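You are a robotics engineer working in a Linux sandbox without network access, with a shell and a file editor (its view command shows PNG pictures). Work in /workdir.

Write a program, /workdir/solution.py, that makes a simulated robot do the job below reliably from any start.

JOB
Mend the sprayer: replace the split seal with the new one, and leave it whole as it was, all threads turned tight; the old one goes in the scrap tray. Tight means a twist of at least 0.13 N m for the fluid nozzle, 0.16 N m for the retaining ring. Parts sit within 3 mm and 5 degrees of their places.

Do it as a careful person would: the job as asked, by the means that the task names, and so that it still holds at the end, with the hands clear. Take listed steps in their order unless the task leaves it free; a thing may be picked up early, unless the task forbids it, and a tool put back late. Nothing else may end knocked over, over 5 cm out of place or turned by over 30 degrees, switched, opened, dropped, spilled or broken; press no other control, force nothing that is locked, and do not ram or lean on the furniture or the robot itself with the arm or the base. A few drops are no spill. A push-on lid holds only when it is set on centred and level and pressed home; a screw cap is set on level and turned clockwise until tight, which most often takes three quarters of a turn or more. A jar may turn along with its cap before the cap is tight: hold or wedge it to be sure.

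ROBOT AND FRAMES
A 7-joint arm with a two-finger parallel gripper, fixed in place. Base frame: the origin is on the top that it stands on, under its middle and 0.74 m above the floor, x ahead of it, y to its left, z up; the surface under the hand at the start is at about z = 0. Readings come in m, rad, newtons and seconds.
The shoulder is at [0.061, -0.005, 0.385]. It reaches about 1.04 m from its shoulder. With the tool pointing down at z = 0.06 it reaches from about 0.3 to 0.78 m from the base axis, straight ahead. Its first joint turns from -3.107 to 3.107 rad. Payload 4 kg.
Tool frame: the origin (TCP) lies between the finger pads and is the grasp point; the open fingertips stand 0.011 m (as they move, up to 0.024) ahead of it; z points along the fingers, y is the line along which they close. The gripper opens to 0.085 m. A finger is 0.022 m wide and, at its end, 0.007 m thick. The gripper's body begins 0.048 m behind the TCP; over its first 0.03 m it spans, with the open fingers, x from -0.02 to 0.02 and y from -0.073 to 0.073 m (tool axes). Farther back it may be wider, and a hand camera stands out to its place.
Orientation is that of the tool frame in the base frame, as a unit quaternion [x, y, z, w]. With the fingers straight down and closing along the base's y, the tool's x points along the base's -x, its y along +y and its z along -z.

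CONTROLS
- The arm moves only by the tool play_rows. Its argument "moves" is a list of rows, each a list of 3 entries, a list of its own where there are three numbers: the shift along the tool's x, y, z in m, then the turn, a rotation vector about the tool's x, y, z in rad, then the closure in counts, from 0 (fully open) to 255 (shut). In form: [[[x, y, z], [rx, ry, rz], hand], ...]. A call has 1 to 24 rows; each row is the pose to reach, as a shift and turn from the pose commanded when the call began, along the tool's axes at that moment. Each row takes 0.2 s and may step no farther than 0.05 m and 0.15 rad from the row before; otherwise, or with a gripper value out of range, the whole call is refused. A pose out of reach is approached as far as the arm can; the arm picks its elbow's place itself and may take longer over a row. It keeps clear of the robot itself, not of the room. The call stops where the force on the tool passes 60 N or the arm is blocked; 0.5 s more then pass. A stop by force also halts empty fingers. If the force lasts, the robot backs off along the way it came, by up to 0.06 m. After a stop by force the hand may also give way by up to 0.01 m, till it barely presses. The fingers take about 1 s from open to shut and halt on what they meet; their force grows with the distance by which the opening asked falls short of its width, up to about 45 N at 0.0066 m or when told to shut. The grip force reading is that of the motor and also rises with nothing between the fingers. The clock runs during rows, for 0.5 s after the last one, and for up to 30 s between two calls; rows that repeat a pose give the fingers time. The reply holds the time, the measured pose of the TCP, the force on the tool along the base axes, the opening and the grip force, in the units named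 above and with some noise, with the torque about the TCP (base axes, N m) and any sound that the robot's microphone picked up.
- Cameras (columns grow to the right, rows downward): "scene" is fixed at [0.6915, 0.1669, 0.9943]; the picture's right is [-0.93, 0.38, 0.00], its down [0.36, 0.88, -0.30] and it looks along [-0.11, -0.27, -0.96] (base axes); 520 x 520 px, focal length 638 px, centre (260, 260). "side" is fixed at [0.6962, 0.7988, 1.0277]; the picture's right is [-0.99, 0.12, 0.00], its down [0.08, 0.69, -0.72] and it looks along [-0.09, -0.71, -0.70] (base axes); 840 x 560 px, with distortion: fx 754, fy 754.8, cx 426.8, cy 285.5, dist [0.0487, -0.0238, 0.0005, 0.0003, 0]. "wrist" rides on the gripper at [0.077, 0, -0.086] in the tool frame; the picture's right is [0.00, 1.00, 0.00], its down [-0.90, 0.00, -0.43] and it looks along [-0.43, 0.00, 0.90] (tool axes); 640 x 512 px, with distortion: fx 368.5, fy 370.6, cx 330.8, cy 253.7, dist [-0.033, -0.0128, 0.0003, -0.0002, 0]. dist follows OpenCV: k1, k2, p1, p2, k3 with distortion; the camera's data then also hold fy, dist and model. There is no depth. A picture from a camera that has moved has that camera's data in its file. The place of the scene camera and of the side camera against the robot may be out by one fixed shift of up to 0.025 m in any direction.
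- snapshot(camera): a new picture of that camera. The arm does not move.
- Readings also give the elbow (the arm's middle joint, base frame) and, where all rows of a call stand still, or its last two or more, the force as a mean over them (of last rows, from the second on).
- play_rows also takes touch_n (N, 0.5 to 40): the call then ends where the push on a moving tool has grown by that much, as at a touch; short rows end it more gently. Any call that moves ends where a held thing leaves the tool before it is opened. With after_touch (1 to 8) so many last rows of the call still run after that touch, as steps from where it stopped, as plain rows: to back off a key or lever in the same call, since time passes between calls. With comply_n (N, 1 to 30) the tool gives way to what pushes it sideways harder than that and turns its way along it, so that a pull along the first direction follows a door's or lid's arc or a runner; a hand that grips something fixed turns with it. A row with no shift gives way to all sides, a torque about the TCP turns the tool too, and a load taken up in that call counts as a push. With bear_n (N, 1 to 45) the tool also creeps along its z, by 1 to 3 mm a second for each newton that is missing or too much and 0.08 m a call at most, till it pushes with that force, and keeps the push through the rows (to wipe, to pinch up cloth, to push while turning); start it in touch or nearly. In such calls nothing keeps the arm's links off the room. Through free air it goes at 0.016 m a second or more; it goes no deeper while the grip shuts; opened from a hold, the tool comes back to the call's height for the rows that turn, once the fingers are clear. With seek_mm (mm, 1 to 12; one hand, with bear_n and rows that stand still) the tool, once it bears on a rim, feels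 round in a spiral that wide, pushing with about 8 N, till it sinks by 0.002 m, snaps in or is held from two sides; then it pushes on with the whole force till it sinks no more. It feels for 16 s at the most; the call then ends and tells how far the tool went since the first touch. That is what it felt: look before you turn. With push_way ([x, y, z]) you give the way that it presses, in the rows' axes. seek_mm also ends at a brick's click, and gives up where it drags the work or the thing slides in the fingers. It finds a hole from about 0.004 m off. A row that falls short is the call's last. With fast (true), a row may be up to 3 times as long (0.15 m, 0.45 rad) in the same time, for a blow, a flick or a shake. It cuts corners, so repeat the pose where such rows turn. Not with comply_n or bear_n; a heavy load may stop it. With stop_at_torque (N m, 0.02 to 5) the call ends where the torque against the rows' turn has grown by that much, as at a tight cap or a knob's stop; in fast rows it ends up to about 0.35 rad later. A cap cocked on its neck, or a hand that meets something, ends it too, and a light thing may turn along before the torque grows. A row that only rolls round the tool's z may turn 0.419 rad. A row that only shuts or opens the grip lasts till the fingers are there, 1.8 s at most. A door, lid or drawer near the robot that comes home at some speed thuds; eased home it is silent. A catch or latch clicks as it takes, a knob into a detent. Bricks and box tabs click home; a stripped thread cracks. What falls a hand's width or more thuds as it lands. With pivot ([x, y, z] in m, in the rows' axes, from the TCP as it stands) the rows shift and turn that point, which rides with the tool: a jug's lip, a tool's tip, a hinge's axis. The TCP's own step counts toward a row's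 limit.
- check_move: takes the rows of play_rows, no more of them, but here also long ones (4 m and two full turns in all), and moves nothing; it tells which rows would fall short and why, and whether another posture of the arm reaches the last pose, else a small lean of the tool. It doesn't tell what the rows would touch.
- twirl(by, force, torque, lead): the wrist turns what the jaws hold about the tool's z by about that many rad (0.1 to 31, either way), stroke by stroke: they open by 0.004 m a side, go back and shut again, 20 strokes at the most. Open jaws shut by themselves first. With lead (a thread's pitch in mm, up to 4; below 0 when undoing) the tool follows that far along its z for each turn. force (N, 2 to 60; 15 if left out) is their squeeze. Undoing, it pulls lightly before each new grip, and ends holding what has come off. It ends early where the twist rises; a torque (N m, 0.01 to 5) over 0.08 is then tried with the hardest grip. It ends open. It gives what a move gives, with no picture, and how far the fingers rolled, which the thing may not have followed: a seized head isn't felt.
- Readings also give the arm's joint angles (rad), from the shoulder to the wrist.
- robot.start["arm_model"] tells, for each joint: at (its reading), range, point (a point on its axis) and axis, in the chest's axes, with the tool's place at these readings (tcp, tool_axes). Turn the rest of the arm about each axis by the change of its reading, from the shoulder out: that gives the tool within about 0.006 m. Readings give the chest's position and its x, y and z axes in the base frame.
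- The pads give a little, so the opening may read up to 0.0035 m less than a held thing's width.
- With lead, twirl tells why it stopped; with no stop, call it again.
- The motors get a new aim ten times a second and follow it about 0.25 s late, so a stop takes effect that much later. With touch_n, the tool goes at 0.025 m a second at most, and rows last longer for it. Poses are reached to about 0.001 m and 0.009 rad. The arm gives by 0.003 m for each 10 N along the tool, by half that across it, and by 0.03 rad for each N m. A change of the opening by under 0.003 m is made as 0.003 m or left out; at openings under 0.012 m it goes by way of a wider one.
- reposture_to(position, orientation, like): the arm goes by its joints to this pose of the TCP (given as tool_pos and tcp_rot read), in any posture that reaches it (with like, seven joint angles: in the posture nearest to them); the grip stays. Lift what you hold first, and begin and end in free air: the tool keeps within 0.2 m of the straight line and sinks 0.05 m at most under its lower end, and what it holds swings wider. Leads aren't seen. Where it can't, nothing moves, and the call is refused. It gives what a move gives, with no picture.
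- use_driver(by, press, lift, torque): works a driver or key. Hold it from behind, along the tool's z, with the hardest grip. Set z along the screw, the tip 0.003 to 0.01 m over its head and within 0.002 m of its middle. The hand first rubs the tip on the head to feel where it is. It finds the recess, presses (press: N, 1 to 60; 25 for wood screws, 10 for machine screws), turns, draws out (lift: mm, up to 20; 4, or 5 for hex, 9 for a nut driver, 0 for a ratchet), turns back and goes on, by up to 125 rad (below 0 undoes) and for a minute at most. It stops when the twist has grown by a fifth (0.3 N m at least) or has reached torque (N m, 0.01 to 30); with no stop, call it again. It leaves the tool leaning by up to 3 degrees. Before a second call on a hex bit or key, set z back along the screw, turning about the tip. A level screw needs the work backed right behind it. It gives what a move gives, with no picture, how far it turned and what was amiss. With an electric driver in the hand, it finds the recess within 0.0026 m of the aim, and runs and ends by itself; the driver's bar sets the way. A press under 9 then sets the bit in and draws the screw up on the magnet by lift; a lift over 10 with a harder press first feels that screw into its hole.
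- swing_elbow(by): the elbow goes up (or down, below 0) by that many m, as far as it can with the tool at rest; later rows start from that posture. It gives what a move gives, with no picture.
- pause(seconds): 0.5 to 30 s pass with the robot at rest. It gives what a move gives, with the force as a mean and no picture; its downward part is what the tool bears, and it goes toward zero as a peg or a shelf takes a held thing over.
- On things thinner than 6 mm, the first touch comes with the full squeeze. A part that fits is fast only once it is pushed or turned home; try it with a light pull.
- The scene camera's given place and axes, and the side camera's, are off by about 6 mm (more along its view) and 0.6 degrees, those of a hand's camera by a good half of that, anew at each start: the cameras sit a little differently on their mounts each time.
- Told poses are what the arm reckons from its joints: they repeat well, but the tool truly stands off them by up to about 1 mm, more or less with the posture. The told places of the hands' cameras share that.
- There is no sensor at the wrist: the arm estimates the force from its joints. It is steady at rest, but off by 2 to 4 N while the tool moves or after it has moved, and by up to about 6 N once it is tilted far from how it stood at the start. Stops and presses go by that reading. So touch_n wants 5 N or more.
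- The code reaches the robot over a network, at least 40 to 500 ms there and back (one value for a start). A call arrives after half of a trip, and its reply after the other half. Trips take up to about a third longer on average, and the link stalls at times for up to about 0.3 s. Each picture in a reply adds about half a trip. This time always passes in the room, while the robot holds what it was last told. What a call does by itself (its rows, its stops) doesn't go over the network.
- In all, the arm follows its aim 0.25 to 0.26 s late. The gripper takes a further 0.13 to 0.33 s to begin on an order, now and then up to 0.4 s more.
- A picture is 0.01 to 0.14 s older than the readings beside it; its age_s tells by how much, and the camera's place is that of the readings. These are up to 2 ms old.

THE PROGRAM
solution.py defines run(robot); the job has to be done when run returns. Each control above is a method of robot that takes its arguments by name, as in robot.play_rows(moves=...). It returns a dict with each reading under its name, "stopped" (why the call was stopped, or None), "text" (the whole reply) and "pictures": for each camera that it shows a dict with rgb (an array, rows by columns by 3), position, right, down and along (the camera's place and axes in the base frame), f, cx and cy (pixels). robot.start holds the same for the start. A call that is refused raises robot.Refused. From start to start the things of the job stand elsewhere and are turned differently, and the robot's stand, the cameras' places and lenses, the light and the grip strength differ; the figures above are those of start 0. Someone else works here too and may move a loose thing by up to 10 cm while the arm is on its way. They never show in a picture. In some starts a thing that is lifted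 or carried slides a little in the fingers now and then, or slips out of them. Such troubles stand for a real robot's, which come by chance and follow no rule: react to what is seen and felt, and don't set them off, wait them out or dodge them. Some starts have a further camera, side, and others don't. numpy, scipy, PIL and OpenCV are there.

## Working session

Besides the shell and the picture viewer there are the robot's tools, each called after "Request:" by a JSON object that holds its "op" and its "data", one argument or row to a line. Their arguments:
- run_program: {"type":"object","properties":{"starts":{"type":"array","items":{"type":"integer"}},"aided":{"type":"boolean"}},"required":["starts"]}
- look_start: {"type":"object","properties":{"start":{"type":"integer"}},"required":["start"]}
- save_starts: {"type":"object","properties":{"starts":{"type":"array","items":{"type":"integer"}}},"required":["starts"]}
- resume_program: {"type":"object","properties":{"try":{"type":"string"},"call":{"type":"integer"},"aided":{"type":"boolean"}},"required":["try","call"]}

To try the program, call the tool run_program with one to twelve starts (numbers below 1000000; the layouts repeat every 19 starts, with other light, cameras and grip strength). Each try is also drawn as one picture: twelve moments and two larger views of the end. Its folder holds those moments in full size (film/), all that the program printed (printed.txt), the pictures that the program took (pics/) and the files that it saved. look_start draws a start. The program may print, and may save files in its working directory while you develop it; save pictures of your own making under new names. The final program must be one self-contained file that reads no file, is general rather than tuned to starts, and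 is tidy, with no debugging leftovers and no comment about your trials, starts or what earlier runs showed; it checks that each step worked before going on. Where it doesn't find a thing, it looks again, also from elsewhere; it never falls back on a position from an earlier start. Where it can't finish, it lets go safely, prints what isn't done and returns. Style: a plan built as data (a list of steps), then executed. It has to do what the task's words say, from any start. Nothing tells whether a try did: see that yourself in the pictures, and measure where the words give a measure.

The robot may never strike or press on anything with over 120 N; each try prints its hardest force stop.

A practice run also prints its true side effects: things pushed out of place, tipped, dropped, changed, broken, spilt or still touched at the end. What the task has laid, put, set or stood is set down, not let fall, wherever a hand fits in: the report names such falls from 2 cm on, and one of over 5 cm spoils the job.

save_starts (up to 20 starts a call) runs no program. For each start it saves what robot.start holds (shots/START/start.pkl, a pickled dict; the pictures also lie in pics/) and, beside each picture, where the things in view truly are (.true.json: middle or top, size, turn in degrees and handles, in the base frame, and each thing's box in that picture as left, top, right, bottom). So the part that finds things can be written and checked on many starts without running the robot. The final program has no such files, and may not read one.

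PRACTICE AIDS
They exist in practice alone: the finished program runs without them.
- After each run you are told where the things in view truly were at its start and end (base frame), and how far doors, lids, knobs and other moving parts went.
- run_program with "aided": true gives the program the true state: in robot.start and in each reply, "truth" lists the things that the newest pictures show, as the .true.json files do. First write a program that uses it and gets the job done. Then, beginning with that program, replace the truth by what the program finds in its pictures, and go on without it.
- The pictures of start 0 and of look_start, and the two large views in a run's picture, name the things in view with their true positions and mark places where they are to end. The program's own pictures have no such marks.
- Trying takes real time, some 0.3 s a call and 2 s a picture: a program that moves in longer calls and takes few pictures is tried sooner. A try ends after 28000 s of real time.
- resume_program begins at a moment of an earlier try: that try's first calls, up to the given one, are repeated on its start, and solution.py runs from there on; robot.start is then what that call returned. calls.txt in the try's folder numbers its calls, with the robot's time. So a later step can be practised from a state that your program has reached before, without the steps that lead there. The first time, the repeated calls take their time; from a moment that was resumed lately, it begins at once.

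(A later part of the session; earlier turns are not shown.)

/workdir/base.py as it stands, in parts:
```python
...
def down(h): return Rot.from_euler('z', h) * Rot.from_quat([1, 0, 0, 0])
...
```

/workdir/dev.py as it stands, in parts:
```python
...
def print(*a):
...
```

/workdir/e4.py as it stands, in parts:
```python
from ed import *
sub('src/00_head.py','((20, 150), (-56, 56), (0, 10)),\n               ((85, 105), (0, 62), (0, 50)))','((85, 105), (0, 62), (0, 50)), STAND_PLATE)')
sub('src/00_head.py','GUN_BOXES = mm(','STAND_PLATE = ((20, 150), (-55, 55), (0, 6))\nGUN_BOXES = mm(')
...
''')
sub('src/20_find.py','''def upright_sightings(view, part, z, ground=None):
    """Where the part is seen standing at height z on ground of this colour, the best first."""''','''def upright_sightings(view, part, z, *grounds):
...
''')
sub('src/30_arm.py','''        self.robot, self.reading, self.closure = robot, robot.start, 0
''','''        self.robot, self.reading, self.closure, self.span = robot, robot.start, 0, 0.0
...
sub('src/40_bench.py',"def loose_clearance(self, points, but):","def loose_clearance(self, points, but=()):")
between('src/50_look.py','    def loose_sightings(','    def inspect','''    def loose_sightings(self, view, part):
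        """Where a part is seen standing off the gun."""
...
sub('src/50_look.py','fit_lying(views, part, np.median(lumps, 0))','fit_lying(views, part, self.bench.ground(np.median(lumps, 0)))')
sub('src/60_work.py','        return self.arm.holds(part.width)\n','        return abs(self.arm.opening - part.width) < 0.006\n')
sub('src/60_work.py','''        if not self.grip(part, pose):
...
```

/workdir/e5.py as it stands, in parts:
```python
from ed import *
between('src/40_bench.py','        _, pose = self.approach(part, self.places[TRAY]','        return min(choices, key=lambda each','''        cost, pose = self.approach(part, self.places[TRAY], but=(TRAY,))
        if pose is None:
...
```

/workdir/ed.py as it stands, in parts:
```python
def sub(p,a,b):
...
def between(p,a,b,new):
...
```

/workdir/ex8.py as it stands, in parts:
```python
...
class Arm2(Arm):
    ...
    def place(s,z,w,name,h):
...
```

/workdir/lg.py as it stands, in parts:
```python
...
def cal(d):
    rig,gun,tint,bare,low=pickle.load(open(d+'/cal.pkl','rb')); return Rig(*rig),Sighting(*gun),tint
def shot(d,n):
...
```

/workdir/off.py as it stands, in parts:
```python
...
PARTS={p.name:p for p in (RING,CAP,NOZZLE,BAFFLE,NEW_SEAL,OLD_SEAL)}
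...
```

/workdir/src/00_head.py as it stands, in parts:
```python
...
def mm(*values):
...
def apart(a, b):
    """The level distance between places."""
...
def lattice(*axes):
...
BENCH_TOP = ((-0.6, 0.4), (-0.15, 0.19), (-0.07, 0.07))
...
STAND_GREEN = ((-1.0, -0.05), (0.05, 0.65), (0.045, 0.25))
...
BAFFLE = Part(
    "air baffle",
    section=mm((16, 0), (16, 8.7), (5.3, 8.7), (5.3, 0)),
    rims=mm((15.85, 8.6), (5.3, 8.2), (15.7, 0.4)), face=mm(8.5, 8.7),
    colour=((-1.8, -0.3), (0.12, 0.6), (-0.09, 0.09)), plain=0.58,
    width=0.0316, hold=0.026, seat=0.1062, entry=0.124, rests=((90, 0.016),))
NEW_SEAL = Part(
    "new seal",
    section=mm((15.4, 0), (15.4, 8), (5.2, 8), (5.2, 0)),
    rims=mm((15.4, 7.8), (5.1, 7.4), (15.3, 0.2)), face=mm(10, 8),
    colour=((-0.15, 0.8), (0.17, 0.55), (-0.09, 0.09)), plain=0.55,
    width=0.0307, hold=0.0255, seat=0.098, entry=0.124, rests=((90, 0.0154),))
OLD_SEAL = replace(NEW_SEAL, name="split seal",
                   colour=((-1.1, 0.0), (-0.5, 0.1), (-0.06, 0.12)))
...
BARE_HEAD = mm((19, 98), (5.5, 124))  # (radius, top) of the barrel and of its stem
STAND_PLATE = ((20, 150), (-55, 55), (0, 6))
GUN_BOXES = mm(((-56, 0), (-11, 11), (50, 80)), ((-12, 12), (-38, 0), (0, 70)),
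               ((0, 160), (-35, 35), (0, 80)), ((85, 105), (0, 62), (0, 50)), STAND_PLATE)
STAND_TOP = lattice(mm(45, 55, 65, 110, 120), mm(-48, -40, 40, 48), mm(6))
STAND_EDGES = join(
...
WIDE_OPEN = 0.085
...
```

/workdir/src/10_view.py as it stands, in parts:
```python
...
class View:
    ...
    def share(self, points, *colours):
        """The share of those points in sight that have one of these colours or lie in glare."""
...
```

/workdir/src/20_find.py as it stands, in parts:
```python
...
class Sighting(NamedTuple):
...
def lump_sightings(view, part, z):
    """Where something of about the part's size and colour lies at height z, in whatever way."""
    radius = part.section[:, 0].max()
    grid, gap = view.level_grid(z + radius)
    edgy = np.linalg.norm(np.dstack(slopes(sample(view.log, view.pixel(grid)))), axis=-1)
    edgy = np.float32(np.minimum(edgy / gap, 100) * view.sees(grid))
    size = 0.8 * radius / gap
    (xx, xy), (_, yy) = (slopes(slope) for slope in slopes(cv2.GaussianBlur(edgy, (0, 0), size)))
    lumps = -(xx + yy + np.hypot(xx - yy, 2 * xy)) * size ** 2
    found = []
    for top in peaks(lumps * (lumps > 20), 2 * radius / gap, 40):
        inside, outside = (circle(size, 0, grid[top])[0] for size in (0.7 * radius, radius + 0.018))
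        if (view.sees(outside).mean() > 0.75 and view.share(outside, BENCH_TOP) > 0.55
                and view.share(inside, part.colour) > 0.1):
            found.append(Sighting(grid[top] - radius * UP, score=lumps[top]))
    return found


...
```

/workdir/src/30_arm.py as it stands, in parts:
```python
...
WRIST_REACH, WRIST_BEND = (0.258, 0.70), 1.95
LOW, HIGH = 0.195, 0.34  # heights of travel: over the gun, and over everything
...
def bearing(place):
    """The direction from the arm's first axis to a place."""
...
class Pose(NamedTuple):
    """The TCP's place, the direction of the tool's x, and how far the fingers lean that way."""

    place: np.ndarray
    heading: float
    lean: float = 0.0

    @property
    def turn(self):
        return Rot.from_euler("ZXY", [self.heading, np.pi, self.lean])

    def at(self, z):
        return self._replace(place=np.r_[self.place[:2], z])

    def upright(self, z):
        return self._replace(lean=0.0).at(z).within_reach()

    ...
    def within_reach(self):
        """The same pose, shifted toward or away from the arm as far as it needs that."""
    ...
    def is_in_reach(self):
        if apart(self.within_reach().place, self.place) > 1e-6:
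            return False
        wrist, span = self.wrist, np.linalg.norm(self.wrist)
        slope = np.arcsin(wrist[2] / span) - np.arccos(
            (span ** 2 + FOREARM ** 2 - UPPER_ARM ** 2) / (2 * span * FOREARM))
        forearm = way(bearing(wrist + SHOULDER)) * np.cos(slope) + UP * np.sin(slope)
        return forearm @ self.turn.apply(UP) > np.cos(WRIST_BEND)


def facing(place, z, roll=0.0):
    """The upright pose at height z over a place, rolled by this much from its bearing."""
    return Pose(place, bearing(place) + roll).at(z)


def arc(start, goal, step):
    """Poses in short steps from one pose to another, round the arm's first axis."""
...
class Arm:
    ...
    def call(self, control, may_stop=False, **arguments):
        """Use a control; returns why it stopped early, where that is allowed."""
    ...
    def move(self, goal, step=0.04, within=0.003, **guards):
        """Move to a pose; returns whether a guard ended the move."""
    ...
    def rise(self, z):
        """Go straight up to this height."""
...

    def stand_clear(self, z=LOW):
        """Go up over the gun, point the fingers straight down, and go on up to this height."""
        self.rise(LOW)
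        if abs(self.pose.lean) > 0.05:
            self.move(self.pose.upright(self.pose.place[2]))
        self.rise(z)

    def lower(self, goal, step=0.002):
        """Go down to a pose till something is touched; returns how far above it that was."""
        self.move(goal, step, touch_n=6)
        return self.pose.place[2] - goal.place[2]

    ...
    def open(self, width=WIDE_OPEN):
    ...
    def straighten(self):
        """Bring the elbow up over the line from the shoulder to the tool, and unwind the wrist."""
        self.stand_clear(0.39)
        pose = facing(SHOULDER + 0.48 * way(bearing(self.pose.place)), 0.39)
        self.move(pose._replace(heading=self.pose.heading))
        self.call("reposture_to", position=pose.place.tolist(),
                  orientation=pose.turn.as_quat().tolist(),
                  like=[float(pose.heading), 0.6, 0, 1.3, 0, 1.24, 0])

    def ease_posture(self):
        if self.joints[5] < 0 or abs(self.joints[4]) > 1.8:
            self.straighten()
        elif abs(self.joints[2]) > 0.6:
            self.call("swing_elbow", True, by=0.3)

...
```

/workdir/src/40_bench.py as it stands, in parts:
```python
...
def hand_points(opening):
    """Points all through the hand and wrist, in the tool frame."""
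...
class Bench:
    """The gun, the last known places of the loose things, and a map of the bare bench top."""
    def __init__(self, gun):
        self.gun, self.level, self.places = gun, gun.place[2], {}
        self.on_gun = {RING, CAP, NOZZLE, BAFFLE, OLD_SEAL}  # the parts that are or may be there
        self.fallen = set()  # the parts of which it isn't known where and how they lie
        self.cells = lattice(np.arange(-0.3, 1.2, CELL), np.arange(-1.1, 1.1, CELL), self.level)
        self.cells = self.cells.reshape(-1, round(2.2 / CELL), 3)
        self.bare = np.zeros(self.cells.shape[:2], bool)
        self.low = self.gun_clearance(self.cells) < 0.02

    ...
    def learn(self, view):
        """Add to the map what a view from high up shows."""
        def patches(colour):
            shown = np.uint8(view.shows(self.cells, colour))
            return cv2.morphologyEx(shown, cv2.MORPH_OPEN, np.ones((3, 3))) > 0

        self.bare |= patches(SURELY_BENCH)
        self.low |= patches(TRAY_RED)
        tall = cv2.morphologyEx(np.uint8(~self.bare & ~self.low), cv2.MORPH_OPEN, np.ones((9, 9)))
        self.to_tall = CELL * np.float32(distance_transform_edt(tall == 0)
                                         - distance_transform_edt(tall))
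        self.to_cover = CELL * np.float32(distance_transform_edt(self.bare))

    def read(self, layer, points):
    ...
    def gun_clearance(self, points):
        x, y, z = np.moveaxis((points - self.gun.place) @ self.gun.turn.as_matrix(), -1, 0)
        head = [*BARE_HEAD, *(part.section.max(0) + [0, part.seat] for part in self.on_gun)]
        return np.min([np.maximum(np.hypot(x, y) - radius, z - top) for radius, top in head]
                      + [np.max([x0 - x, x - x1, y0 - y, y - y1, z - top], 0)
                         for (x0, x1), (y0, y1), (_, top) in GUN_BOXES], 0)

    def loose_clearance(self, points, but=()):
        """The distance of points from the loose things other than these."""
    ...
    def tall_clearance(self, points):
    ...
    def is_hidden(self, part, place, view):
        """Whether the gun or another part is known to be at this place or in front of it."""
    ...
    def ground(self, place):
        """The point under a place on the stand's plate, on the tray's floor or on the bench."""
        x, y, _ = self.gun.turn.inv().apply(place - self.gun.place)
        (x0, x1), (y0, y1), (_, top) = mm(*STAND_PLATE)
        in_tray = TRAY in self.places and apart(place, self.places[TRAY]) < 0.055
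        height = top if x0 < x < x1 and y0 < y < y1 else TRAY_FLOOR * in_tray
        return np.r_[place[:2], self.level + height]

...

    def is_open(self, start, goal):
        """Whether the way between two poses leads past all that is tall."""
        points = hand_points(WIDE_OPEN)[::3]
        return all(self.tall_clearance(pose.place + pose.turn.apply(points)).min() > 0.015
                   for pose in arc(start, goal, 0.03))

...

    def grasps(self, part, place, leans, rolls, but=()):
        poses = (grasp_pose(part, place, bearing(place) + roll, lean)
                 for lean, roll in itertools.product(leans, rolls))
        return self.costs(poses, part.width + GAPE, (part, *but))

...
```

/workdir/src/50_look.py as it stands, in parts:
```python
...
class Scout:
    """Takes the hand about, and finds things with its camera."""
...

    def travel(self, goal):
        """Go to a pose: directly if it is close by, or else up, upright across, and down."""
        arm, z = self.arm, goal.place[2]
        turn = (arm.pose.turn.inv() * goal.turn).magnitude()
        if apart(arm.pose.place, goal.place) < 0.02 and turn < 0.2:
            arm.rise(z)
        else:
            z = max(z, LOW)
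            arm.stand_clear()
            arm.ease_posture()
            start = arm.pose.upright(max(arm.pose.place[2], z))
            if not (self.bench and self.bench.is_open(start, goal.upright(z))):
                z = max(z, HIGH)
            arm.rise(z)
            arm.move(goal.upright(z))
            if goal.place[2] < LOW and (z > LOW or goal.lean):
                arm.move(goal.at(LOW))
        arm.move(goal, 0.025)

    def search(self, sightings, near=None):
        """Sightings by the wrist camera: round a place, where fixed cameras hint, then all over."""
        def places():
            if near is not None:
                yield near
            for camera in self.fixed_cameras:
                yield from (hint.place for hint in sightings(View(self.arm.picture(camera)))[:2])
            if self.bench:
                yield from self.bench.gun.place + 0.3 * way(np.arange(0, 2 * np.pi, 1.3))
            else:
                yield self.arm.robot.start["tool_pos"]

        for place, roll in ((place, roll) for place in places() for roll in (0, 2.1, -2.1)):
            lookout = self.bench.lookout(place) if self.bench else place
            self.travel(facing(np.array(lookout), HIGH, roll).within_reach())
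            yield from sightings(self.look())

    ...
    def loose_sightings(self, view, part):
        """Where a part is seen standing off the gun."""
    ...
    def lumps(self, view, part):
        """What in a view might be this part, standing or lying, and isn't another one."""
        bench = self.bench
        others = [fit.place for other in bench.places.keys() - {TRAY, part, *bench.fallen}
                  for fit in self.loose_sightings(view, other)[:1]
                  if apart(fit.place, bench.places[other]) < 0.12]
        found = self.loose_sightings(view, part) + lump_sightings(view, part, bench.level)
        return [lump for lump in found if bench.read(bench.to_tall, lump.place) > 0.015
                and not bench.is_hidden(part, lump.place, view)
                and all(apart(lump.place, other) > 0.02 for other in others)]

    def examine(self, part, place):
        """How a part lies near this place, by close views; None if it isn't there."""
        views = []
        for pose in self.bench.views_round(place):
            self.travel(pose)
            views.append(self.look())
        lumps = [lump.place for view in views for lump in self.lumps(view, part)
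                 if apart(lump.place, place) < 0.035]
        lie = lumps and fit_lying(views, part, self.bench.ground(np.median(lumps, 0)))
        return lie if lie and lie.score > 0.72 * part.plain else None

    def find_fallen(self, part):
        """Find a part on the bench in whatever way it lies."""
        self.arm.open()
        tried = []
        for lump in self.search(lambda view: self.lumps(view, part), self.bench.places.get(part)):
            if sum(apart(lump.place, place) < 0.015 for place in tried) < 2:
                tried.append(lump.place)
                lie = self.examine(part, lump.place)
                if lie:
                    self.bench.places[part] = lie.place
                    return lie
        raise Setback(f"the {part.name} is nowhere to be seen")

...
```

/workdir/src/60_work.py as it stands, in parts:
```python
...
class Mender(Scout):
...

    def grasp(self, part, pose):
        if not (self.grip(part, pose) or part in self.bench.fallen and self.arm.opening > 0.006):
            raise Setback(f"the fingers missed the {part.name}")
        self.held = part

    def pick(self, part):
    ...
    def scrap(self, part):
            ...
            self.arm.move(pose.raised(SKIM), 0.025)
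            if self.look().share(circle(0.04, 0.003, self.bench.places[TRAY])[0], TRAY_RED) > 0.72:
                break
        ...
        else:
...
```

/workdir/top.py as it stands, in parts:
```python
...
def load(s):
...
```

View /workdir/v/g5.png

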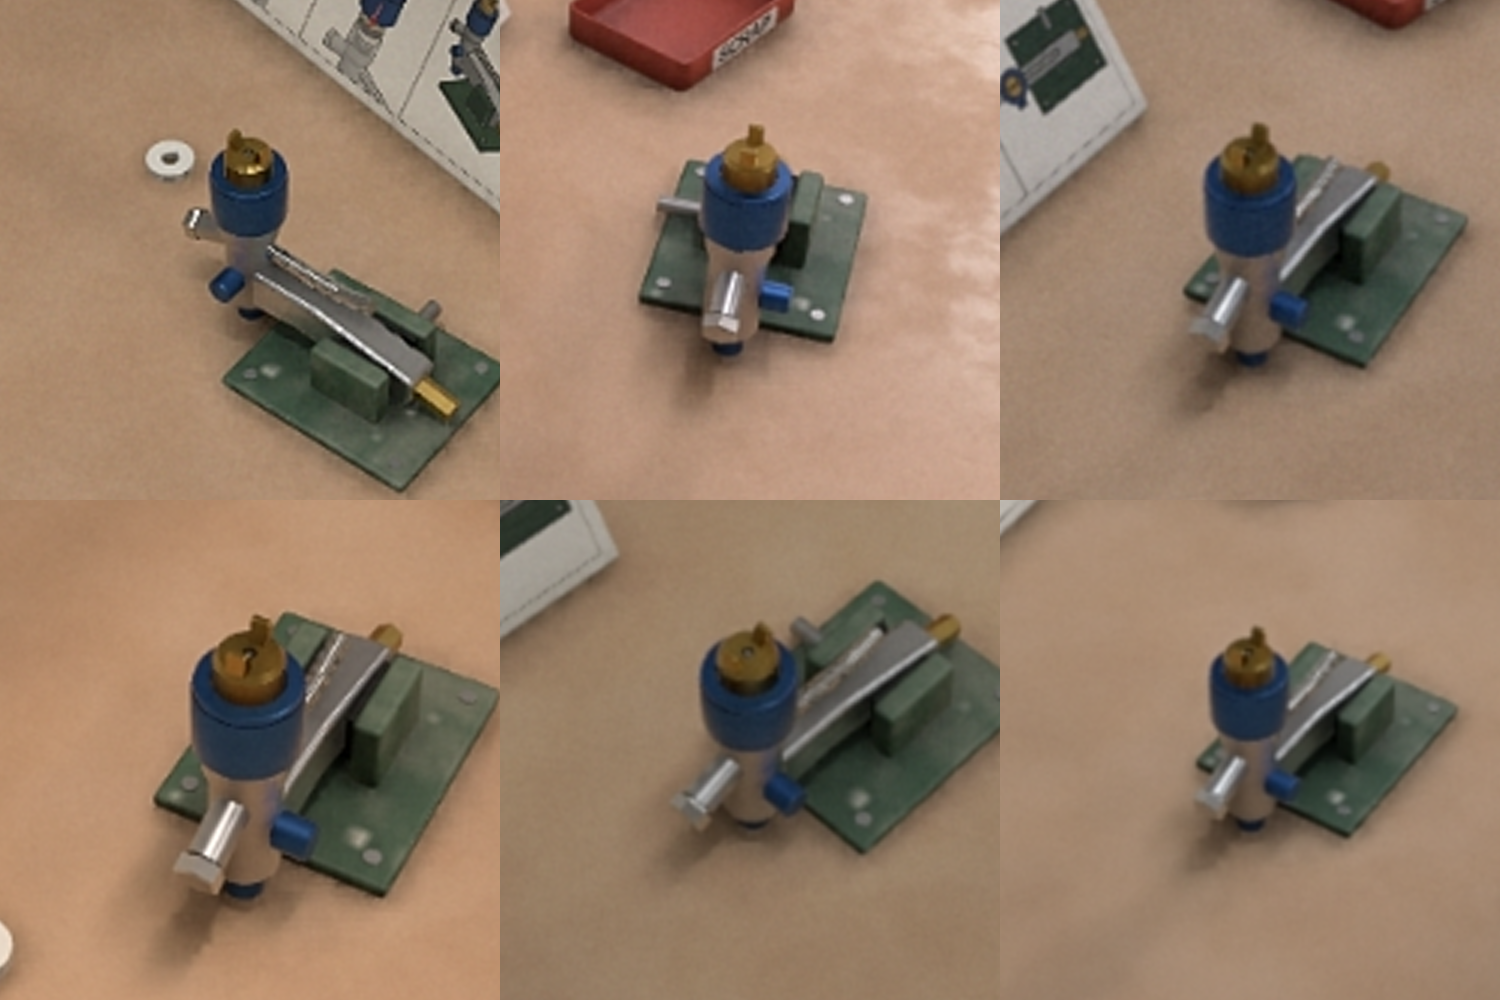

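```bash
cd /workdir && cat > ex_stat.py <<'E'
import glob,re,numpy as np,collections,pickle
R=collections.defaultdict(list)
for f in sorted(glob.glob('runs/01[789]*/log.txt')+glob.glob('runs/02*/log.txt')):
    for l in open(f):
        m=re.search(r'#(\d+) examine  (.*?) \[(.*?)\] -> S\(\[(.*?)\] ([\d.]+)(.*?)\) \(\[(.*?)\], (.*?), (.*?)\)',l)
        if m:
            p=np.array(m[4].split(),float); t=np.array(m[7].split(','),float)
            R[m[2]].append((float(m[5]),round(1000*np.linalg.norm(p[:2]-t[:2])),m[9],m[6].strip(),f.split('/')[1],int(m[1])))
for k,v in R.items():
    print(k)
    print('  true ',sorted((a,c) for a,b,c,*_ in v if b<15))
    print('  false',sorted((a,b,e[4:],n) for a,b,c,d,e,n in v if b>=15))
E
python ex_stat.py
```

```text
retaining ring
  true  [(0.48, '90'), (0.67, '0'), (0.67, '0'), (0.68, '0'), (0.68, '0'), (0.68, '0'), (0.68, '0'), (0.68, '0'), (0.68, '180'), (0.68, '180'), (0.68, '180'), (0.69, '0'), (0.69, '0'), (0.69, '0'), (0.69, '0'), (0.69, '0'), (0.69, '0'), (0.69, '0'), (0.69, '180'), (0.69, '180'), (0.69, '180'), (0.69, '180'), (0.69, '180'), (0.69, '90'), (0.7, '0'), (0.7, '0'), (0.7, '0'), (0.7, '0'), (0.7, '0'), (0.7, '0'), (0.7, '180'), (0.7, '180'), (0.7, '180'), (0.7, '180'), (0.7, '180'), (0.7, '180'), (0.7, '180'), (0.7, '90'), (0.71, '0'), (0.71, '180'), (0.71, '90'), (0.71, '90'), (0.71, '90'), (0.71, '90'), (0.72, '180'), (0.72, '90'), (0.72, '90'), (0.72, '90'), (0.73, '90'), (0.73, '90'), (0.73, '90'), (0.75, '90')]
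  false []
air cap
  true  [(0.46, '0'), (0.49, '0'), (0.5, '0'), (0.53, '0'), (0.53, '99'), (0.55, '97'), (0.55, '99'), (0.55, '99'), (0.55, '99'), (0.56, '99'), (0.56, '99'), (0.56, '99'), (0.6, '0'), (0.6, '0'), (0.6, '0'), (0.61, '0'), (0.61, '0'), (0.62, '0'), (0.62, '0'), (0.62, '175'), (0.63, '0'), (0.63, '0'), (0.63, '0'), (0.63, '0'), (0.65, '0'), (0.65, '0'), (0.65, '0'), (0.65, '0'), (0.65, '0'), (0.66, '0')]
  false []
fluid nozzle
  true  [(0.41, '90'), (0.42, '127'), (0.42, '127'), (0.42, '90'), (0.43, '90'), (0.44, '0'), (0.44, '90'), (0.44, '90'), (0.45, '0'), (0.45, '127'), (0.45, '90'), (0.46, '0'), (0.47, '0'), (0.47, '0'), (0.47, '0'), (0.47, '90'), (0.47, '90'), (0.47, '90'), (0.48, '0'), (0.48, '0'), (0.48, '0'), (0.48, '0'), (0.48, '127'), (0.48, '127'), (0.48, '127'), (0.48, '90'), (0.48, '90'), (0.49, '0'), (0.49, '0'), (0.49, '90'), (0.5, '0'), (0.5, '0'), (0.5, '0'), (0.5, '0'), (0.5, '0'), (0.51, '0'), (0.51, '0'), (0.51, '0'), (0.52, '0'), (0.52, '0'), (0.52, '0'), (0.52, '0'), (0.53, '127'), (0.56, '0'), (0.57, '0')]
  false [(0.34, 134, 'start117', 172), (0.35, 146, 'start117', 387), (0.35, 220, 'start117', 207), (0.36, 295, 'start117', 351)]
air baffle
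  true  [(0.54, '0'), (0.55, '0'), (0.57, '0'), (0.67, '0'), (0.67, '0'), (0.7, '0'), (0.7, '180'), (0.71, '0'), (0.71, '0'), (0.71, '0'), (0.71, '180'), (0.72, '0'), (0.72, '0'), (0.72, '0'), (0.72, '180'), (0.73, '0'), (0.73, '0'), (0.73, '0'), (0.73, '0'), (0.73, '0'), (0.73, '0'), (0.73, '180'), (0.73, '90'), (0.74, '0'), (0.74, '0'), (0.75, '0'), (0.75, '180')]
  false []
new seal
  true  [(0.41, '0'), (0.47, '180'), (0.48, '180'), (0.62, '0'), (0.62, '0'), (0.62, '0'), (0.65, '0'), (0.66, '0'), (0.68, '180'), (0.68, '180'), (0.7, '180'), (0.71, '0'), (0.72, '0'), (0.81, '180')]
  false []
split seal
  true  [(0.44, '180'), (0.53, '0'), (0.54, '0'), (0.57, '180'), (0.58, '0'), (0.6, '0'), (0.6, '0')]
  false [(0.4, 666, 'start113', 217), (0.41, 220, 'start123', 239), (0.41, 225, 'start123', 303), (0.41, 273, 'start123', 373), (0.41, 666, 'start113', 277), (0.41, 713, 'start113', 311), (0.41, 738, 'start113', 361), (0.42, 276, 'start123', 431), (0.42, 718, 'start113', 248), (0.43, 300, 'start123', 271)]
```

```bash
cd /workdir && cat > g7.py <<'E'
from lg import *
import sys
ims=[]
for d in sys.argv[1:]:
    rig,gun,tint,bare,low=pickle.load(open(d+'/cal.pkl','rb'))
    u=np.uint8(~bare&~low); a=cv2.morphologyEx(u,cv2.MORPH_OPEN,np.ones((9,9))); b=cv2.medianBlur(u,9)
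    im=np.zeros(u.shape+(3,),np.uint8); im[bare]=(200,220,240); im[low]=(0,160,0); im[u>0]=(150,150,150); im[b>0]=(0,0,255); im[a>0]=(60,60,60)
    im=cv2.resize(im[::-1,::-1],None,fx=2.4,fy=2.4,interpolation=cv2.INTER_NEAREST); cv2.putText(im,d[5:],(5,20),0,0.6,(255,255,255),2); ims.append(im)
while len(ims)%3: ims.append(ims[0]*0)
cv2.imwrite('v/g7.png',np.vstack([np.hstack(ims[i:i+3]) for i in range(0,len(ims),3)]))
E
python g7.py runs/021_start11[02345789] runs/021_start12[03] runs/020_start10[05]; python - <<'E'
import json,glob,collections
S=collections.defaultdict(set)
for f in glob.glob('/workdir/shots/*/pics/*.true.json'):
    T=json.load(open(f)); T=T if isinstance(T,list) else T.get('things',T)
    for t in T: S[t['name']].add(tuple(t.get('size',[])))
for k,v in S.items(): print(k,list(v)[:3])
E
```

```text
new seal [(0.031, 0.031, 0.008)]
air cap [(0.033, 0.033, 0.031)]
retaining ring [(0.045, 0.045, 0.033)]
gun scrap [(0.124, 0.094)]
scrap tray [(0.13, 0.1, 0.026)]
gun leaflet [(0.42, 0.193, 0.265)]
fluid nozzle [(0.019, 0.019, 0.022)]
```

View /workdir/v/g7.png

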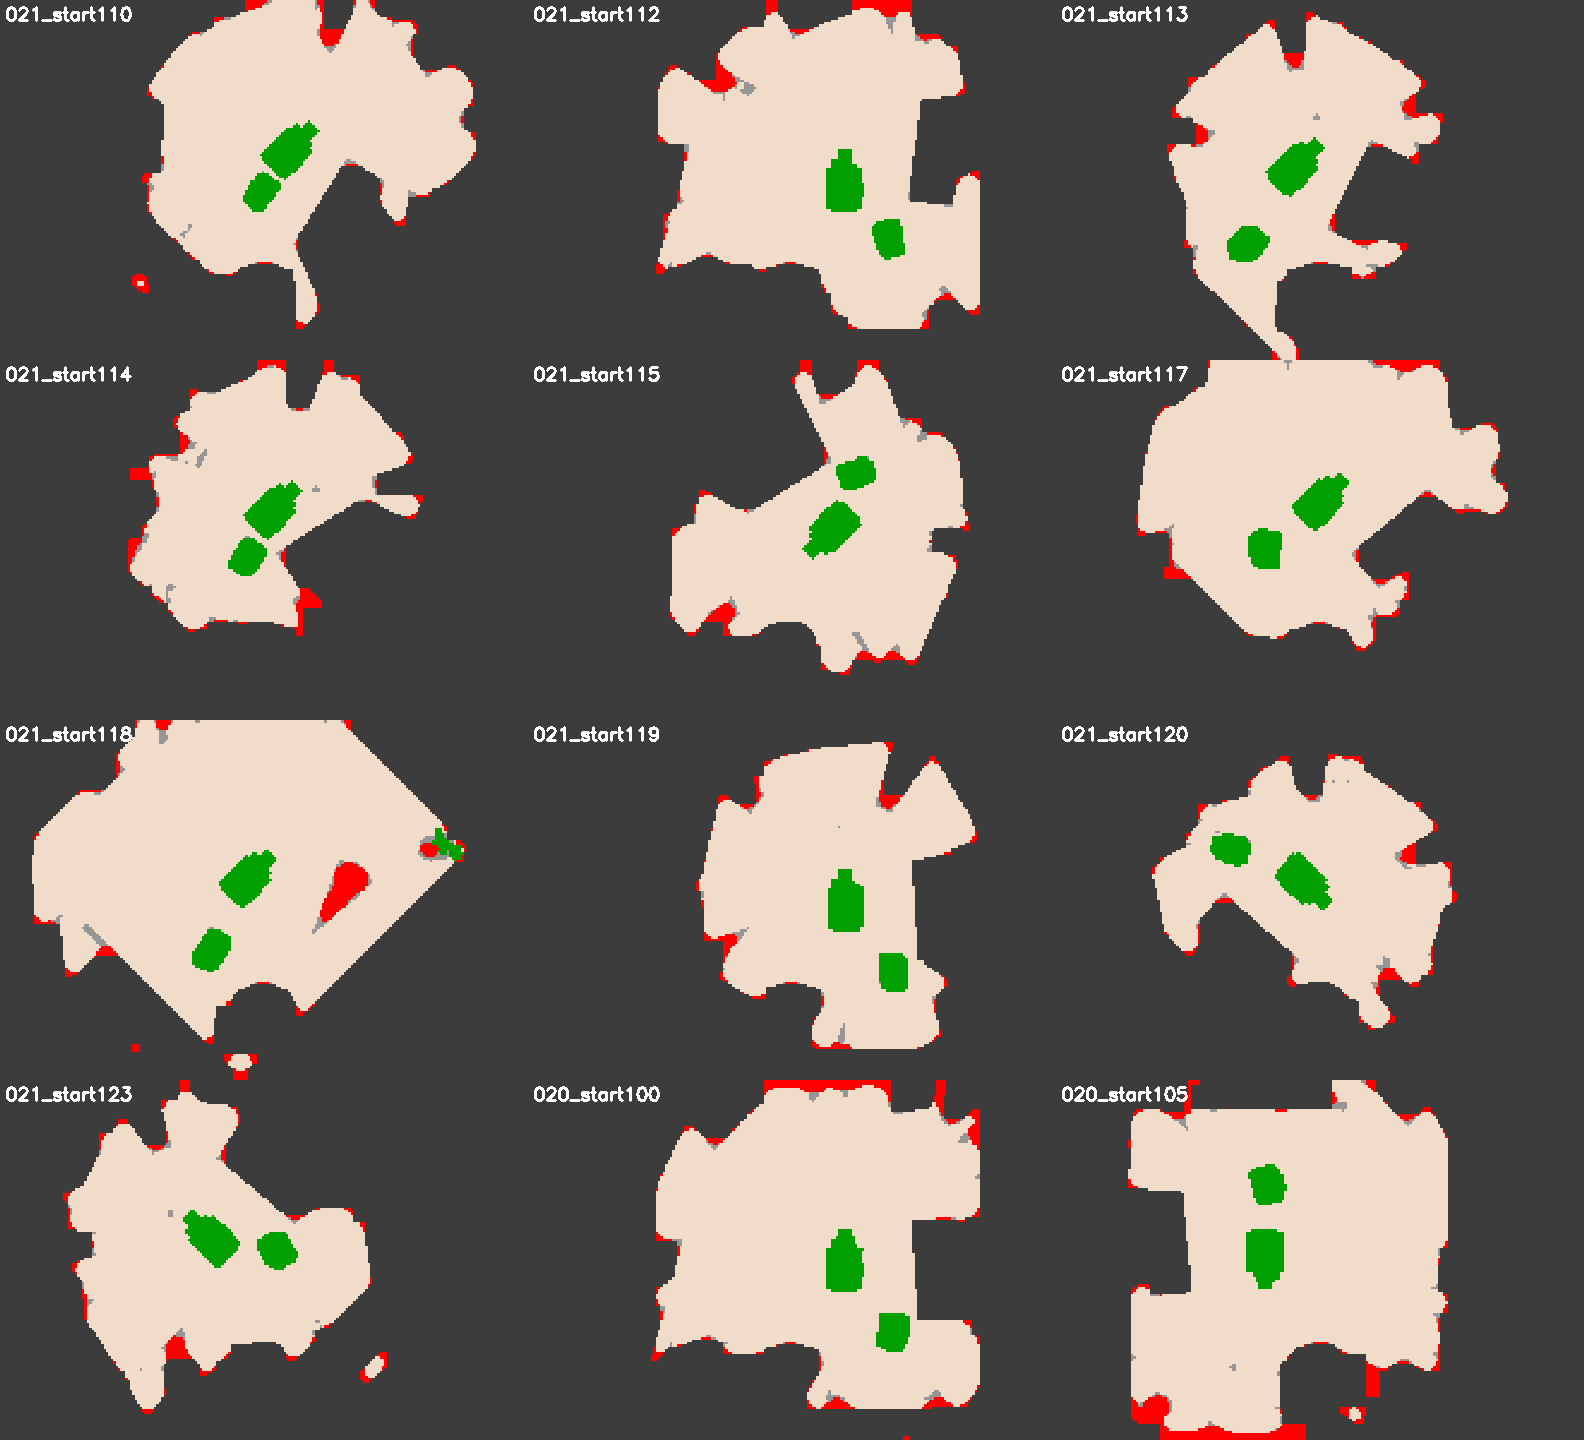

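```bash
cd /workdir && cp -r src src_022 && python - <<'E'
from ed import *
H,F,A,B,L,W='src/00_head.py','src/20_find.py','src/30_arm.py','src/40_bench.py','src/50_look.py','src/60_work.py'
between(H,'STAND_PLATE =','STAND_TOP =','''STAND_PLATE = mm(20, 150, -55, 55, 8)  # a box: from x to x, from y to y, and its top
GUN_BOXES = np.r_[[STAND_PLATE], mm(
    (-52, 0, -9, 9, 82), (-8, 8, -32, 0, 55),      # the inlet and the knob
    (0, 95, -12, 12, 76), (95, 150, -12, 12, 48),  # the trigger and the handle
    (65, 117, -30, 30, 39), (86, 98, 0, 61, 25))]  # the stand's jaws and their screw
''')
sub(B,'for (x0, x1), (y0, y1), (_, top) in GUN_BOXES]','for x0, x1, y0, y1, top in GUN_BOXES]')
sub(B,'(x0, x1), (y0, y1), (_, top) = mm(*STAND_PLATE)','x0, x1, y0, y1, top = STAND_PLATE')
sub(B,"cv2.morphologyEx(np.uint8(~self.bare & ~self.low), cv2.MORPH_OPEN, np.ones((9, 9)))","cv2.medianBlur(np.uint8(~self.bare & ~self.low), 7)")
sub(B,"        self.cells = lattice(","        self.failed = []     # the poses in which a grasp has failed\n        self.cells = lattice(")
between(B,'    def is_open(','    def grasps(','''    def is_open(self, *route):
        """Whether the way through these poses leads past all that is tall."""
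        points = hand_points(WIDE_OPEN)[::3]
        return all(self.tall_clearance(pose.place + pose.turn.apply(points)).min() > 0.015
                   for start, goal in zip(route, route[1:]) for pose in arc(start, goal, 0.03))

    def costs(self, poses, opening, but=()):
        """The cost of each of these poses that the hand can come down to, with the pose."""
        points = hand_points(opening)
        for pose in poses:
            if pose.is_in_reach() and pose.at(LOW).is_in_reach():
                hand = pose.place + pose.turn.apply(points)
                to_gun, to_tall = self.gun_clearance(hand).min(), self.tall_clearance(hand).min()
                gap = min(to_gun, self.loose_clearance(hand, but).min())
                cramp = max(0.015 - gap, 0) + 0.2 * max(0.03 - to_tall, 0)
                risk = 20 * (gap < 0) + 6 * sum(pose.is_near(other) for other in self.failed)
                roll, lean = abs(pose.heading - bearing(pose.place)), abs(pose.lean)
                strain = 0.1 * roll + (0.5 + lean * (1 + roll)) * (lean > 0)
                if to_gun > -0.003 and to_tall > -0.03:
                    yield 150 * cramp + risk + strain, pose

''')
sub(A,'''    @property
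    def wrist(self):''','''    def is_near(self, other):
        turn = (self.turn.inv() * other.turn).magnitude()
        return apart(self.place, other.place) < 0.02 and turn < 0.2

    @property
    def wrist(self):''')
sub(A,'''> np.cos(WRIST_BEND)
''','''> np.cos(WRIST_BEND)

    def lifted(self, z):
        """The same pose, over the gun and as far on up to this height as the arm can hold it."""
        poses = [self.at(height).within_reach() for height in np.linspace(LOW, z, 6)]
        return max(poses, key=lambda pose: pose.place[2] * pose.is_in_reach())
''')
between(A,'    def stand_clear(','    def lower(','''    def stand_clear(self, z):
        """Go up to this height, and only there point the fingers straight down."""
        self.rise(self.pose.lifted(z).place[2])
        if abs(self.pose.lean) > 0.05:
            self.move(self.pose.upright(max(z, self.pose.place[2])))
        self.rise(z)

''')
between(A,'        self.call("reposture_to"','    def ease_posture','''        try:
            self.call("reposture_to", position=pose.place.tolist(),
                      orientation=pose.turn.as_quat().tolist(),
                      like=[float(pose.heading), 0.6, 0, 1.3, 0, 1.24, 0])
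        except Setback:  # the robot finds no way there by its joints
            self.move(pose)
            self.call("swing_elbow", True, by=0.3)

''')
between(L,'    def travel(','    def search(','''    def safe_height(self, z, *route):
        """This height if the route is known to be open, or else one that clears everything."""
        return z if self.bench and self.bench.is_open(*route) else max(z, HIGH)

    def travel(self, goal):
        """Go to a pose: directly if it is close by, or else up, upright across, and down."""
        arm, z = self.arm, max(goal.place[2], LOW)
        if arm.pose.is_near(goal):
            arm.rise(goal.place[2])
        else:
            arm.stand_clear(self.safe_height(LOW, arm.pose.at(LOW), arm.pose.upright(LOW)))
            arm.ease_posture()
            start = arm.pose.upright(max(arm.pose.place[2], z))
            z = self.safe_height(z, start, goal.upright(z), goal.at(z))
            arm.rise(z)
            arm.move(goal.upright(z))
            if goal.lean:
                arm.move(goal.lifted(z))
            if goal.place[2] < LOW < z:
                arm.move(goal.at(LOW))
        arm.move(goal, 0.025)

''')
sub(L,"lie.score > 0.72 * part.plain","lie.score > 0.8 * part.plain")
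sub(L,'''        found = self.loose_sightings(view, part) + lump_sightings(view, part, bench.level)
        return [lump for lump in found if bench.read(bench.to_tall, lump.place) > 0.015
                and not bench.is_hidden(part, lump.place, view)
''','''        found = self.loose_sightings(view, part) + lump_sightings(view, part, bench.level)
        return [lump for lump in found if bench.read(bench.to_tall, lump.place) > 0.015
                and not bench.is_hidden(part, bench.ground(lump.place), view)
''')
sub(L,'''        tried = []
        for lump''','''        tried = [pose.place for pose in self.bench.failed]
        for lump''')
sub(L,"< 0.015 for place in tried) < 2","< 0.015 for place in tried) < 3")
sub(F,"view.share(outside, BENCH_TOP) > 0.55","view.share(outside, BENCH_TOP, STAND_GREEN) > 0.55")
sub(W,'''    def grasp(self, part, pose):
        if not''','''    def grasp(self, part, pose):
        self.bench.failed.append(pose)  # till it proves otherwise
        if not''')
sub(W,'''missed the {part.name}")
''','''missed the {part.name}")
        self.bench.failed.pop()
''')
sub(W,"TRAY_RED) > 0.72","TRAY_RED) > 0.65")
E
./build.sh dev.py; grep -n "LANDED" runs/02[01]*/log.txt | cut -c1-200
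```

```text
1571 solution.py
runs/020_start100/log.txt:182: 286.1 #150 LANDED air baffle [-0.0487  0.0608  0.0062] 0 [ 0.548 -0.285  0.005]
runs/020_start101/log.txt:196: 278.2 #152 LANDED fluid nozzle [-0.0002  0.0008  0.1303] 0 [0.477 0.018 0.13 ]
runs/020_start101/log.txt:241: 327.6 #182 LANDED fluid nozzle [-0.1309  0.0667  0.0103] 90 [ 0.338 -0.028  0.01 ]
runs/020_start102/log.txt:168: 256.8 #141 LANDED fluid nozzle [0.0006 0.0001 0.13  ] 0 [0.225 0.5   0.13 ]
runs/020_start102/log.txt:190: 282.1 #156 LANDED fluid nozzle [ 0.0405 -0.1469  0.011 ] 0 [0.078 0.46  0.011]
runs/020_start102/log.txt:449: 520.8 #304 LANDED fluid nozzle [ 0.0395 -0.1459  0.011 ] 0 [0.079 0.461 0.011]
runs/020_start102/log.txt:573: 579.0 #339 LANDED fluid nozzle [0.0006 0.0001 0.13  ] 0 [0.225 0.5   0.13 ]
runs/020_start103/log.txt:229: 329.0 #186 LANDED new seal [ 0.0026 -0.0713  0.004 ] 0 [0.632 0.07  0.004]
runs/020_start103/log.txt:386: 383.7 #219 LANDED new seal [ 0.2099 -0.1737  0.004 ] 0 [0.558 0.289 0.004]
runs/020_start104/log.txt:96: 136.7 #79 LANDED retaining ring [0.0001 0.0004 0.1111] 0 [0.583 0.265 0.111]
runs/020_start104/log.txt:260: 363.2 #207 LANDED new seal [-0.0367  0.0344  0.0041] 0 [0.633 0.267 0.004]
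runs/020_start105/log.txt:143: 191.4 #107 LANDED retaining ring [-0.0554  0.2291  0.0169] 0 [0.344 0.454 0.017]
runs/020_start105/log.txt:263: 326.5 #177 LANDED fluid nozzle [0.0004 0.0001 0.1299] 0 [0.4   0.225 0.13 ]
runs/020_start105/log.txt:301: 375.4 #206 LANDED air baffle [0.0004 0.0001 0.1109] 0 [0.4   0.225 0.111]
runs/020_start106/log.txt:124: 175.6 #96 LANDED air cap [ 0.0246 -0.1254  0.0158] 0 [ 0.375 -0.451  0.016]
runs/020_start106/log.txt:362: 465.1 #248 LANDED fluid nozzle [-0.1684  0.0077  0.0078] 127 [ 0.182 -0.318  0.008]
runs/020_start108/log.txt:156: 268.7 #131 LANDED fluid nozzle [0.0005 0.0002 0.13  ] 0 [0.513 0.089 0.13 ]
runs/020_start108/log.txt:190: 310.7 #153 LANDED fluid nozzle [ 0.148  -0.1408  0.01  ] 90 [0.508 0.293 0.01 ]
runs/020_start108/log.txt:377: 480.4 #235 LANDED split seal [0.2169 0.0069 0.004 ] 0 [0.355 0.237 0.004]
runs/020_start108/log.txt:520: 559.1 #277 LANDED split seal [0.3657 0.1692 0.008 ] 0 [0.135 0.227 0.008]
runs/020_start109/log.txt:193: 286.2 #161 LANDED air baffle [ 0.0608 -0.2242  0.0052] 0 [0.46  0.    0.005]
runs/020_start109/log.txt:326: 342.0 #192 LANDED split seal [0.1786 0.0309 0.0042] 0 [0.578 0.255 0.004]
runs/020_start109/log.txt:540: 452.3 #251 LANDED split seal [0.4086 0.0741 0.0082] 0 [0.808 0.298 0.008]
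runs/020_start109/log.txt:633: 568.8 #329 LANDED fluid nozzle [ 0.1038 -0.1442  0.0112] 0 [0.503 0.08  0.011]
runs/020_start111/log.txt:292: 426.0 #230 LANDED air baffle [ 0.1238 -0.1443  0.005 ] 0 [0.47  0.474 0.005]
runs/021_start110/log.txt:191: 312.8 #153 LANDED air baffle [ 0.0707 -0.0507  0.0134] 0 [ 0.605 -0.073  0.013]
runs/021_start110/log.txt:360: 373.8 #184 LANDED split seal [0.1702 0.2207 0.0044] 0 [ 0.343 -0.195  0.004]
runs/021_start110/log.txt:533: 510.9 #256 LANDED new seal [-0.2138 -0.2001  0.0044] 180 [ 0.912 -0.168  0.004]
runs/021_start110/log.txt:825: 700.6 #355 LANDED air baffle [ 0.07   -0.0542  0.0134] 0 [ 0.608 -0.071  0.013]
runs/021_start112/log.txt:236: 323.0 #183 LANDED new seal [-0.0649  0.0267  0.004 ] 0 [ 0.564 -0.251  0.004]
runs/021_start112/log.txt:429: 391.4 #222 LANDED new seal [-0.0969  0.0107  0.004 ] 180 [ 0.596 -0.235  0.004]
runs/021_start112/log.txt:604: 456.1 #257 LANDED new seal [-0.226   0.1176  0.004 ] 180 [ 0.725 -0.342  0.004]
runs/021_start112/log.txt:839: 568.7 #324 LANDED new seal [-0.0389  0.0227  0.004 ] 180 [ 0.538 -0.247  0.004]
runs/021_start113/log.txt:160: 248.3 #132 LANDED fluid nozzle [ 0.0954 -0.1378  0.0113] 0 [0.577 0.219 0.011]
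runs/021_start113/log.txt:291: 327.7 #178 LANDED split seal [ 0.2244 -0.5676 -0.7357] 1 [ 0.788  0.615 -0.736]
runs/021_start114/log.txt:109: 141.2 #82 LANDED retaining ring [ 0.0418 -0.2945  0.0173] 0 [0.797 0.15  0.017]
runs/021_start114/log.txt:229: 282.8 #155 LANDED fluid nozzle [ 0.1331 -0.2444  0.0083] 127 [0.697 0.179 0.008]
runs/021_start114/log.txt:346: 338.8 #185 LANDED fluid nozzle [ 0.049  -0.2506  0.0103] 90 [0.761 0.124 0.01 ]
runs/021_start115/log.txt:411: 655.5 #336 LANDED retaining ring [-0.1234  0.1239  0.0228] 90 [0.442 0.051 0.023]
runs/021_start115/log.txt:501: 727.7 #373 LANDED retaining ring [-0.1382  0.1274  0.0228] 90 [0.434 0.064 0.023]
runs/021_start116/log.txt:233: 396.6 #196 LANDED split seal [0.1059 0.1322 0.0043] 180 [0.602 0.097 0.004]
runs/021_start116/log.txt:583: 696.0 #350 LANDED air baffle [ 0.0435 -0.0487  0.0133] 0 [0.518 0.269 0.013]
runs/021_start116/log.txt:1049: 998.1 #506 LANDED air cap [ 0.0308 -0.0487  0.0243] 0 [0.527 0.278 0.024]
runs/021_start117/log.txt:165: 260.3 #131 LANDED fluid nozzle [0.0392 0.0383 0.0191] 0 [ 0.599 -0.052  0.019]
runs/021_start118/log.txt:160: 238.4 #131 LANDED fluid nozzle [ 0.1652 -0.1274  0.0077] 127 [0.556 0.225 0.008]
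runs/021_start118/log.txt:543: 419.3 #230 LANDED split seal [0.2583 0.081  0.0037] 0 [0.343 0.143 0.004]
runs/021_start118/log.txt:793: 593.5 #343 LANDED fluid nozzle [ 0.1075 -0.0283  0.0547] 0 [0.527 0.114 0.055]
runs/021_start119/log.txt:207: 321.0 #163 LANDED split seal [0.083  0.0808 0.0043] 0 [ 0.417 -0.306  0.004]
runs/021_start119/log.txt:754: 587.0 #286 LANDED new seal [-0.2561 -0.0118  0.0043] 0 [ 0.756 -0.213  0.004]
runs/021_start119/log.txt:994: 772.4 #388 LANDED fluid nozzle [-0.1391 -0.0049  0.0113] 0 [ 0.639 -0.22   0.011]
runs/021_start119/log.txt:1125: 833.5 #420 LANDED fluid nozzle [-0.0981  0.001   0.0113] 0 [ 0.598 -0.226  0.011]
runs/021_start120/log.txt:204: 289.9 #166 LANDED split seal [-0.0184 -0.1281  0.0036] 180 [ 0.555 -0.085  0.004]
runs/021_start120/log.txt:636: 508.9 #302 LANDED air baffle [-0.0236  0.2206  0.0046] 0 [0.304 0.157 0.005]
runs/021_start120/log.txt:757: 575.1 #343 LANDED air baffle [-0.0257  0.2199  0.0046] 0 [0.303 0.155 0.005]
runs/021_start120/log.txt:897: 665.9 #398 LANDED air baffle [-0.0008  0.0628  0.0046] 180 [0.432 0.062 0.005]
runs/021_start123/log.txt:165: 289.8 #132 LANDED fluid nozzle [ 0.0535 -0.0913  0.0099] 90 [0.48  0.292 0.01 ]
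runs/021_start123/log.txt:302: 367.1 #167 LANDED fluid nozzle [ 0.0164 -0.2511  0.0109] 0 [0.393 0.431 0.011]
runs/021_start123/log.txt:446: 468.9 #216 LANDED split seal [0.0396 0.036  0.0119] 0 [0.58  0.212 0.012]
```

```bash
cd /workdir && cat > t_l.py <<'E'
from lg import *
import sys
def bench_of(d):
    rig,gun,tint,bare,low=pickle.load(open(d+'/cal.pkl','rb')); b=Bench(Sighting(*gun)); b.bare,b.low=bare,low; return b
for d,name,n0,on in (('runs/021_start117','fluid nozzle',131,{BAFFLE,OLD_SEAL}),('runs/021_start123','split seal',216,set()),('runs/021_start118','fluid nozzle',343,{BAFFLE,NEW_SEAL}),('runs/020_start110','fluid nozzle',134,{BAFFLE,OLD_SEAL})):
    b=bench_of(d); b.on_gun=on; s=Scout.__new__(Scout); s.bench=b; part=PARTS[name]
    ns=[int(f[-8:-4]) for f in sorted(glob.glob(d+'/p*.pkl')) if int(f[-8:-4])>n0][:9]; c=None
    for n in ns:
        pic=pickle.load(open('%s/p%04d.pkl'%(d,n),'rb'))[0]
        if pic['rgb'].shape[:2]!=(512,640): continue
        v=shot(d,n); b.learn(v)
        if name in v.T: c=np.array(v.T[name].get('centre',v.T[name].get('top')))
        L=s.lumps(v,part)
        print(d[-8:],n,'%.2f'%v.hand_place[2],None if c is None else b.gun.turn.inv().apply(c-b.gun.place),[(round(1000*apart(l.place,c)) if c is not None else -1,round(float(l.score),2)) for l in L])
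E
python t_l.py; cat g5.py
```

```text
start117 137 0.34 [0.039 0.038 0.019] [(1, 0.71), (67, 0.53), (101, 0.47), (133, 26.81), (20, 24.94)]
start117 141 0.11 [0.039 0.038 0.019] [(7, 0.63), (213, 27.94), (7, 21.78)]
start117 145 0.11 [0.039 0.038 0.019] [(3, 0.63), (4, 27.38)]
start117 149 0.11 [0.039 0.038 0.019] [(4, 0.67), (156, 35.51), (19, 23.97)]
start117 156 0.34 [0.039 0.038 0.019] [(1, 0.68), (123, 0.57), (65, 0.49), (86, 30.38), (117, 24.1), (135, 23.0), (18, 22.6)]
start117 160 0.34 [0.039 0.038 0.019] [(122, 0.52), (66, 0.52), (132, 25.8), (125, 25.35), (21, 24.8), (94, 22.11)]
start117 164 0.10 [0.039 0.038 0.019] []
start117 168 0.10 [0.039 0.038 0.019] [(149, 22.41)]
start117 172 0.10 [0.039 0.038 0.019] [(132, 0.49), (128, 21.28)]
start123 221 0.34 [0.04  0.036 0.012] [(5, 0.76), (364, 25.45), (288, 23.96), (212, 23.85), (18, 23.05)]
start123 223 0.20 [0.04  0.036 0.012] [(115, 27.82), (363, 22.97), (211, 22.87), (289, 21.04)]
start123 228 0.34 [0.04  0.036 0.012] [(279, 47.24), (102, 28.47), (204, 27.53), (21, 24.42), (151, 22.01)]
start123 231 0.10 [0.04  0.036 0.012] [(316, 20.62), (206, 20.43)]
start123 235 0.10 [0.04  0.036 0.012] []
start123 239 0.10 [0.04  0.036 0.012] [(209, 26.19), (277, 23.54)]
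start123 253 0.34 [0.04  0.036 0.012] [(5, 0.76), (310, 34.96), (363, 24.4), (212, 23.57), (287, 23.5)]
start123 255 0.20 [0.04  0.036 0.012] [(310, 33.56), (362, 24.97), (211, 22.53), (288, 21.48)]
start123 260 0.34 [0.04  0.036 0.012] [(4, 0.8), (312, 33.64), (363, 26.57), (146, 21.48), (283, 20.08)]
start118 355 0.34 [ 0.107 -0.028  0.055] [(269, 0.53), (132, 30.42), (137, 29.78), (264, 26.12), (115, 25.76)]
start118 358 0.34 [ 0.107 -0.028  0.055] [(114, 29.92), (121, 29.34), (86, 23.41), (264, 22.29)]
start118 362 0.34 [ 0.107 -0.028  0.055] [(109, 0.59), (117, 28.24), (429, 27.99), (260, 21.91), (78, 21.71)]
start118 366 0.11 [ 0.107 -0.028  0.055] [(262, 22.95), (192, 20.23)]
start118 370 0.11 [ 0.107 -0.028  0.055] [(34, 20.51)]
start118 374 0.11 [ 0.107 -0.028  0.055] [(109, 34.75), (151, 23.74)]
start118 380 0.10 [ 0.107 -0.028  0.055] []
start118 386 0.10 [ 0.107 -0.028  0.055] [(394, 24.89)]
start118 392 0.10 [ 0.107 -0.028  0.055] [(391, 25.32), (660, 21.85)]
start110 139 0.34 None [(-1, 31.43), (-1, 26.44), (-1, 20.82)]
start110 143 0.10 None []
start110 149 0.10 None [(-1, 24.37)]
start110 151 0.10 None [(-1, 24.1)]
start110 156 0.34 [-0.247 -0.053  0.008] [(117, 0.56), (12, 30.06), (290, 26.44), (122, 20.14)]
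start110 160 0.10 [-0.247 -0.053  0.008] [(7, 35.74)]
start110 166 0.10 [-0.247 -0.053  0.008] [(7, 35.18)]
start110 172 0.10 [-0.247 -0.053  0.008] [(7, 31.31)]
start110 180 0.34 [-0.247 -0.053  0.008] [(294, 0.51), (403, 29.9), (389, 23.53), (351, 21.18)]
from lg import *
import sys
from multiprocessing import Pool
def zone(d):
    rig,gun,tint,bare,low=pickle.load(open(d+'/cal.pkl','rb')); b=Bench(Sighting(*gun)); b.bare=bare; b.low=low
    tall = cv2.morphologyEx(np.uint8(~b.bare & ~b.low), cv2.MORPH_OPEN, np.ones((9, 9)))
    b.to_tall = CELL * np.float32(distance_transform_edt(tall == 0)- distance_transform_edt(tall)); b.on_gun=set()
    out=[d]
    for y in np.arange(90,-91,-10):
        row=''
        for x in np.arange(-90,200,10):
            p=b.gun.place+b.gun.turn.apply(mm(x,y,0)); g=b.gun_clearance(p[None]+0.004*UP)[0]
            if g<0.005: row+='##'
            elif g>0.06: row+='  '
            else:
                c,pose=b.approach(NEW_SEAL,p); row+='XX' if pose is None else ' .' if c<2 else ' o'
        out.append(row)
    return out
with Pool(4) as P: Z=P.map(zone,['runs/020_start%d'%k for k in (104,105,100,110)])
for a,b in ((0,1),(2,3)):
    for l,r in zip(Z[a],Z[b]): print('%-60s | %s'%(l,r))
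```

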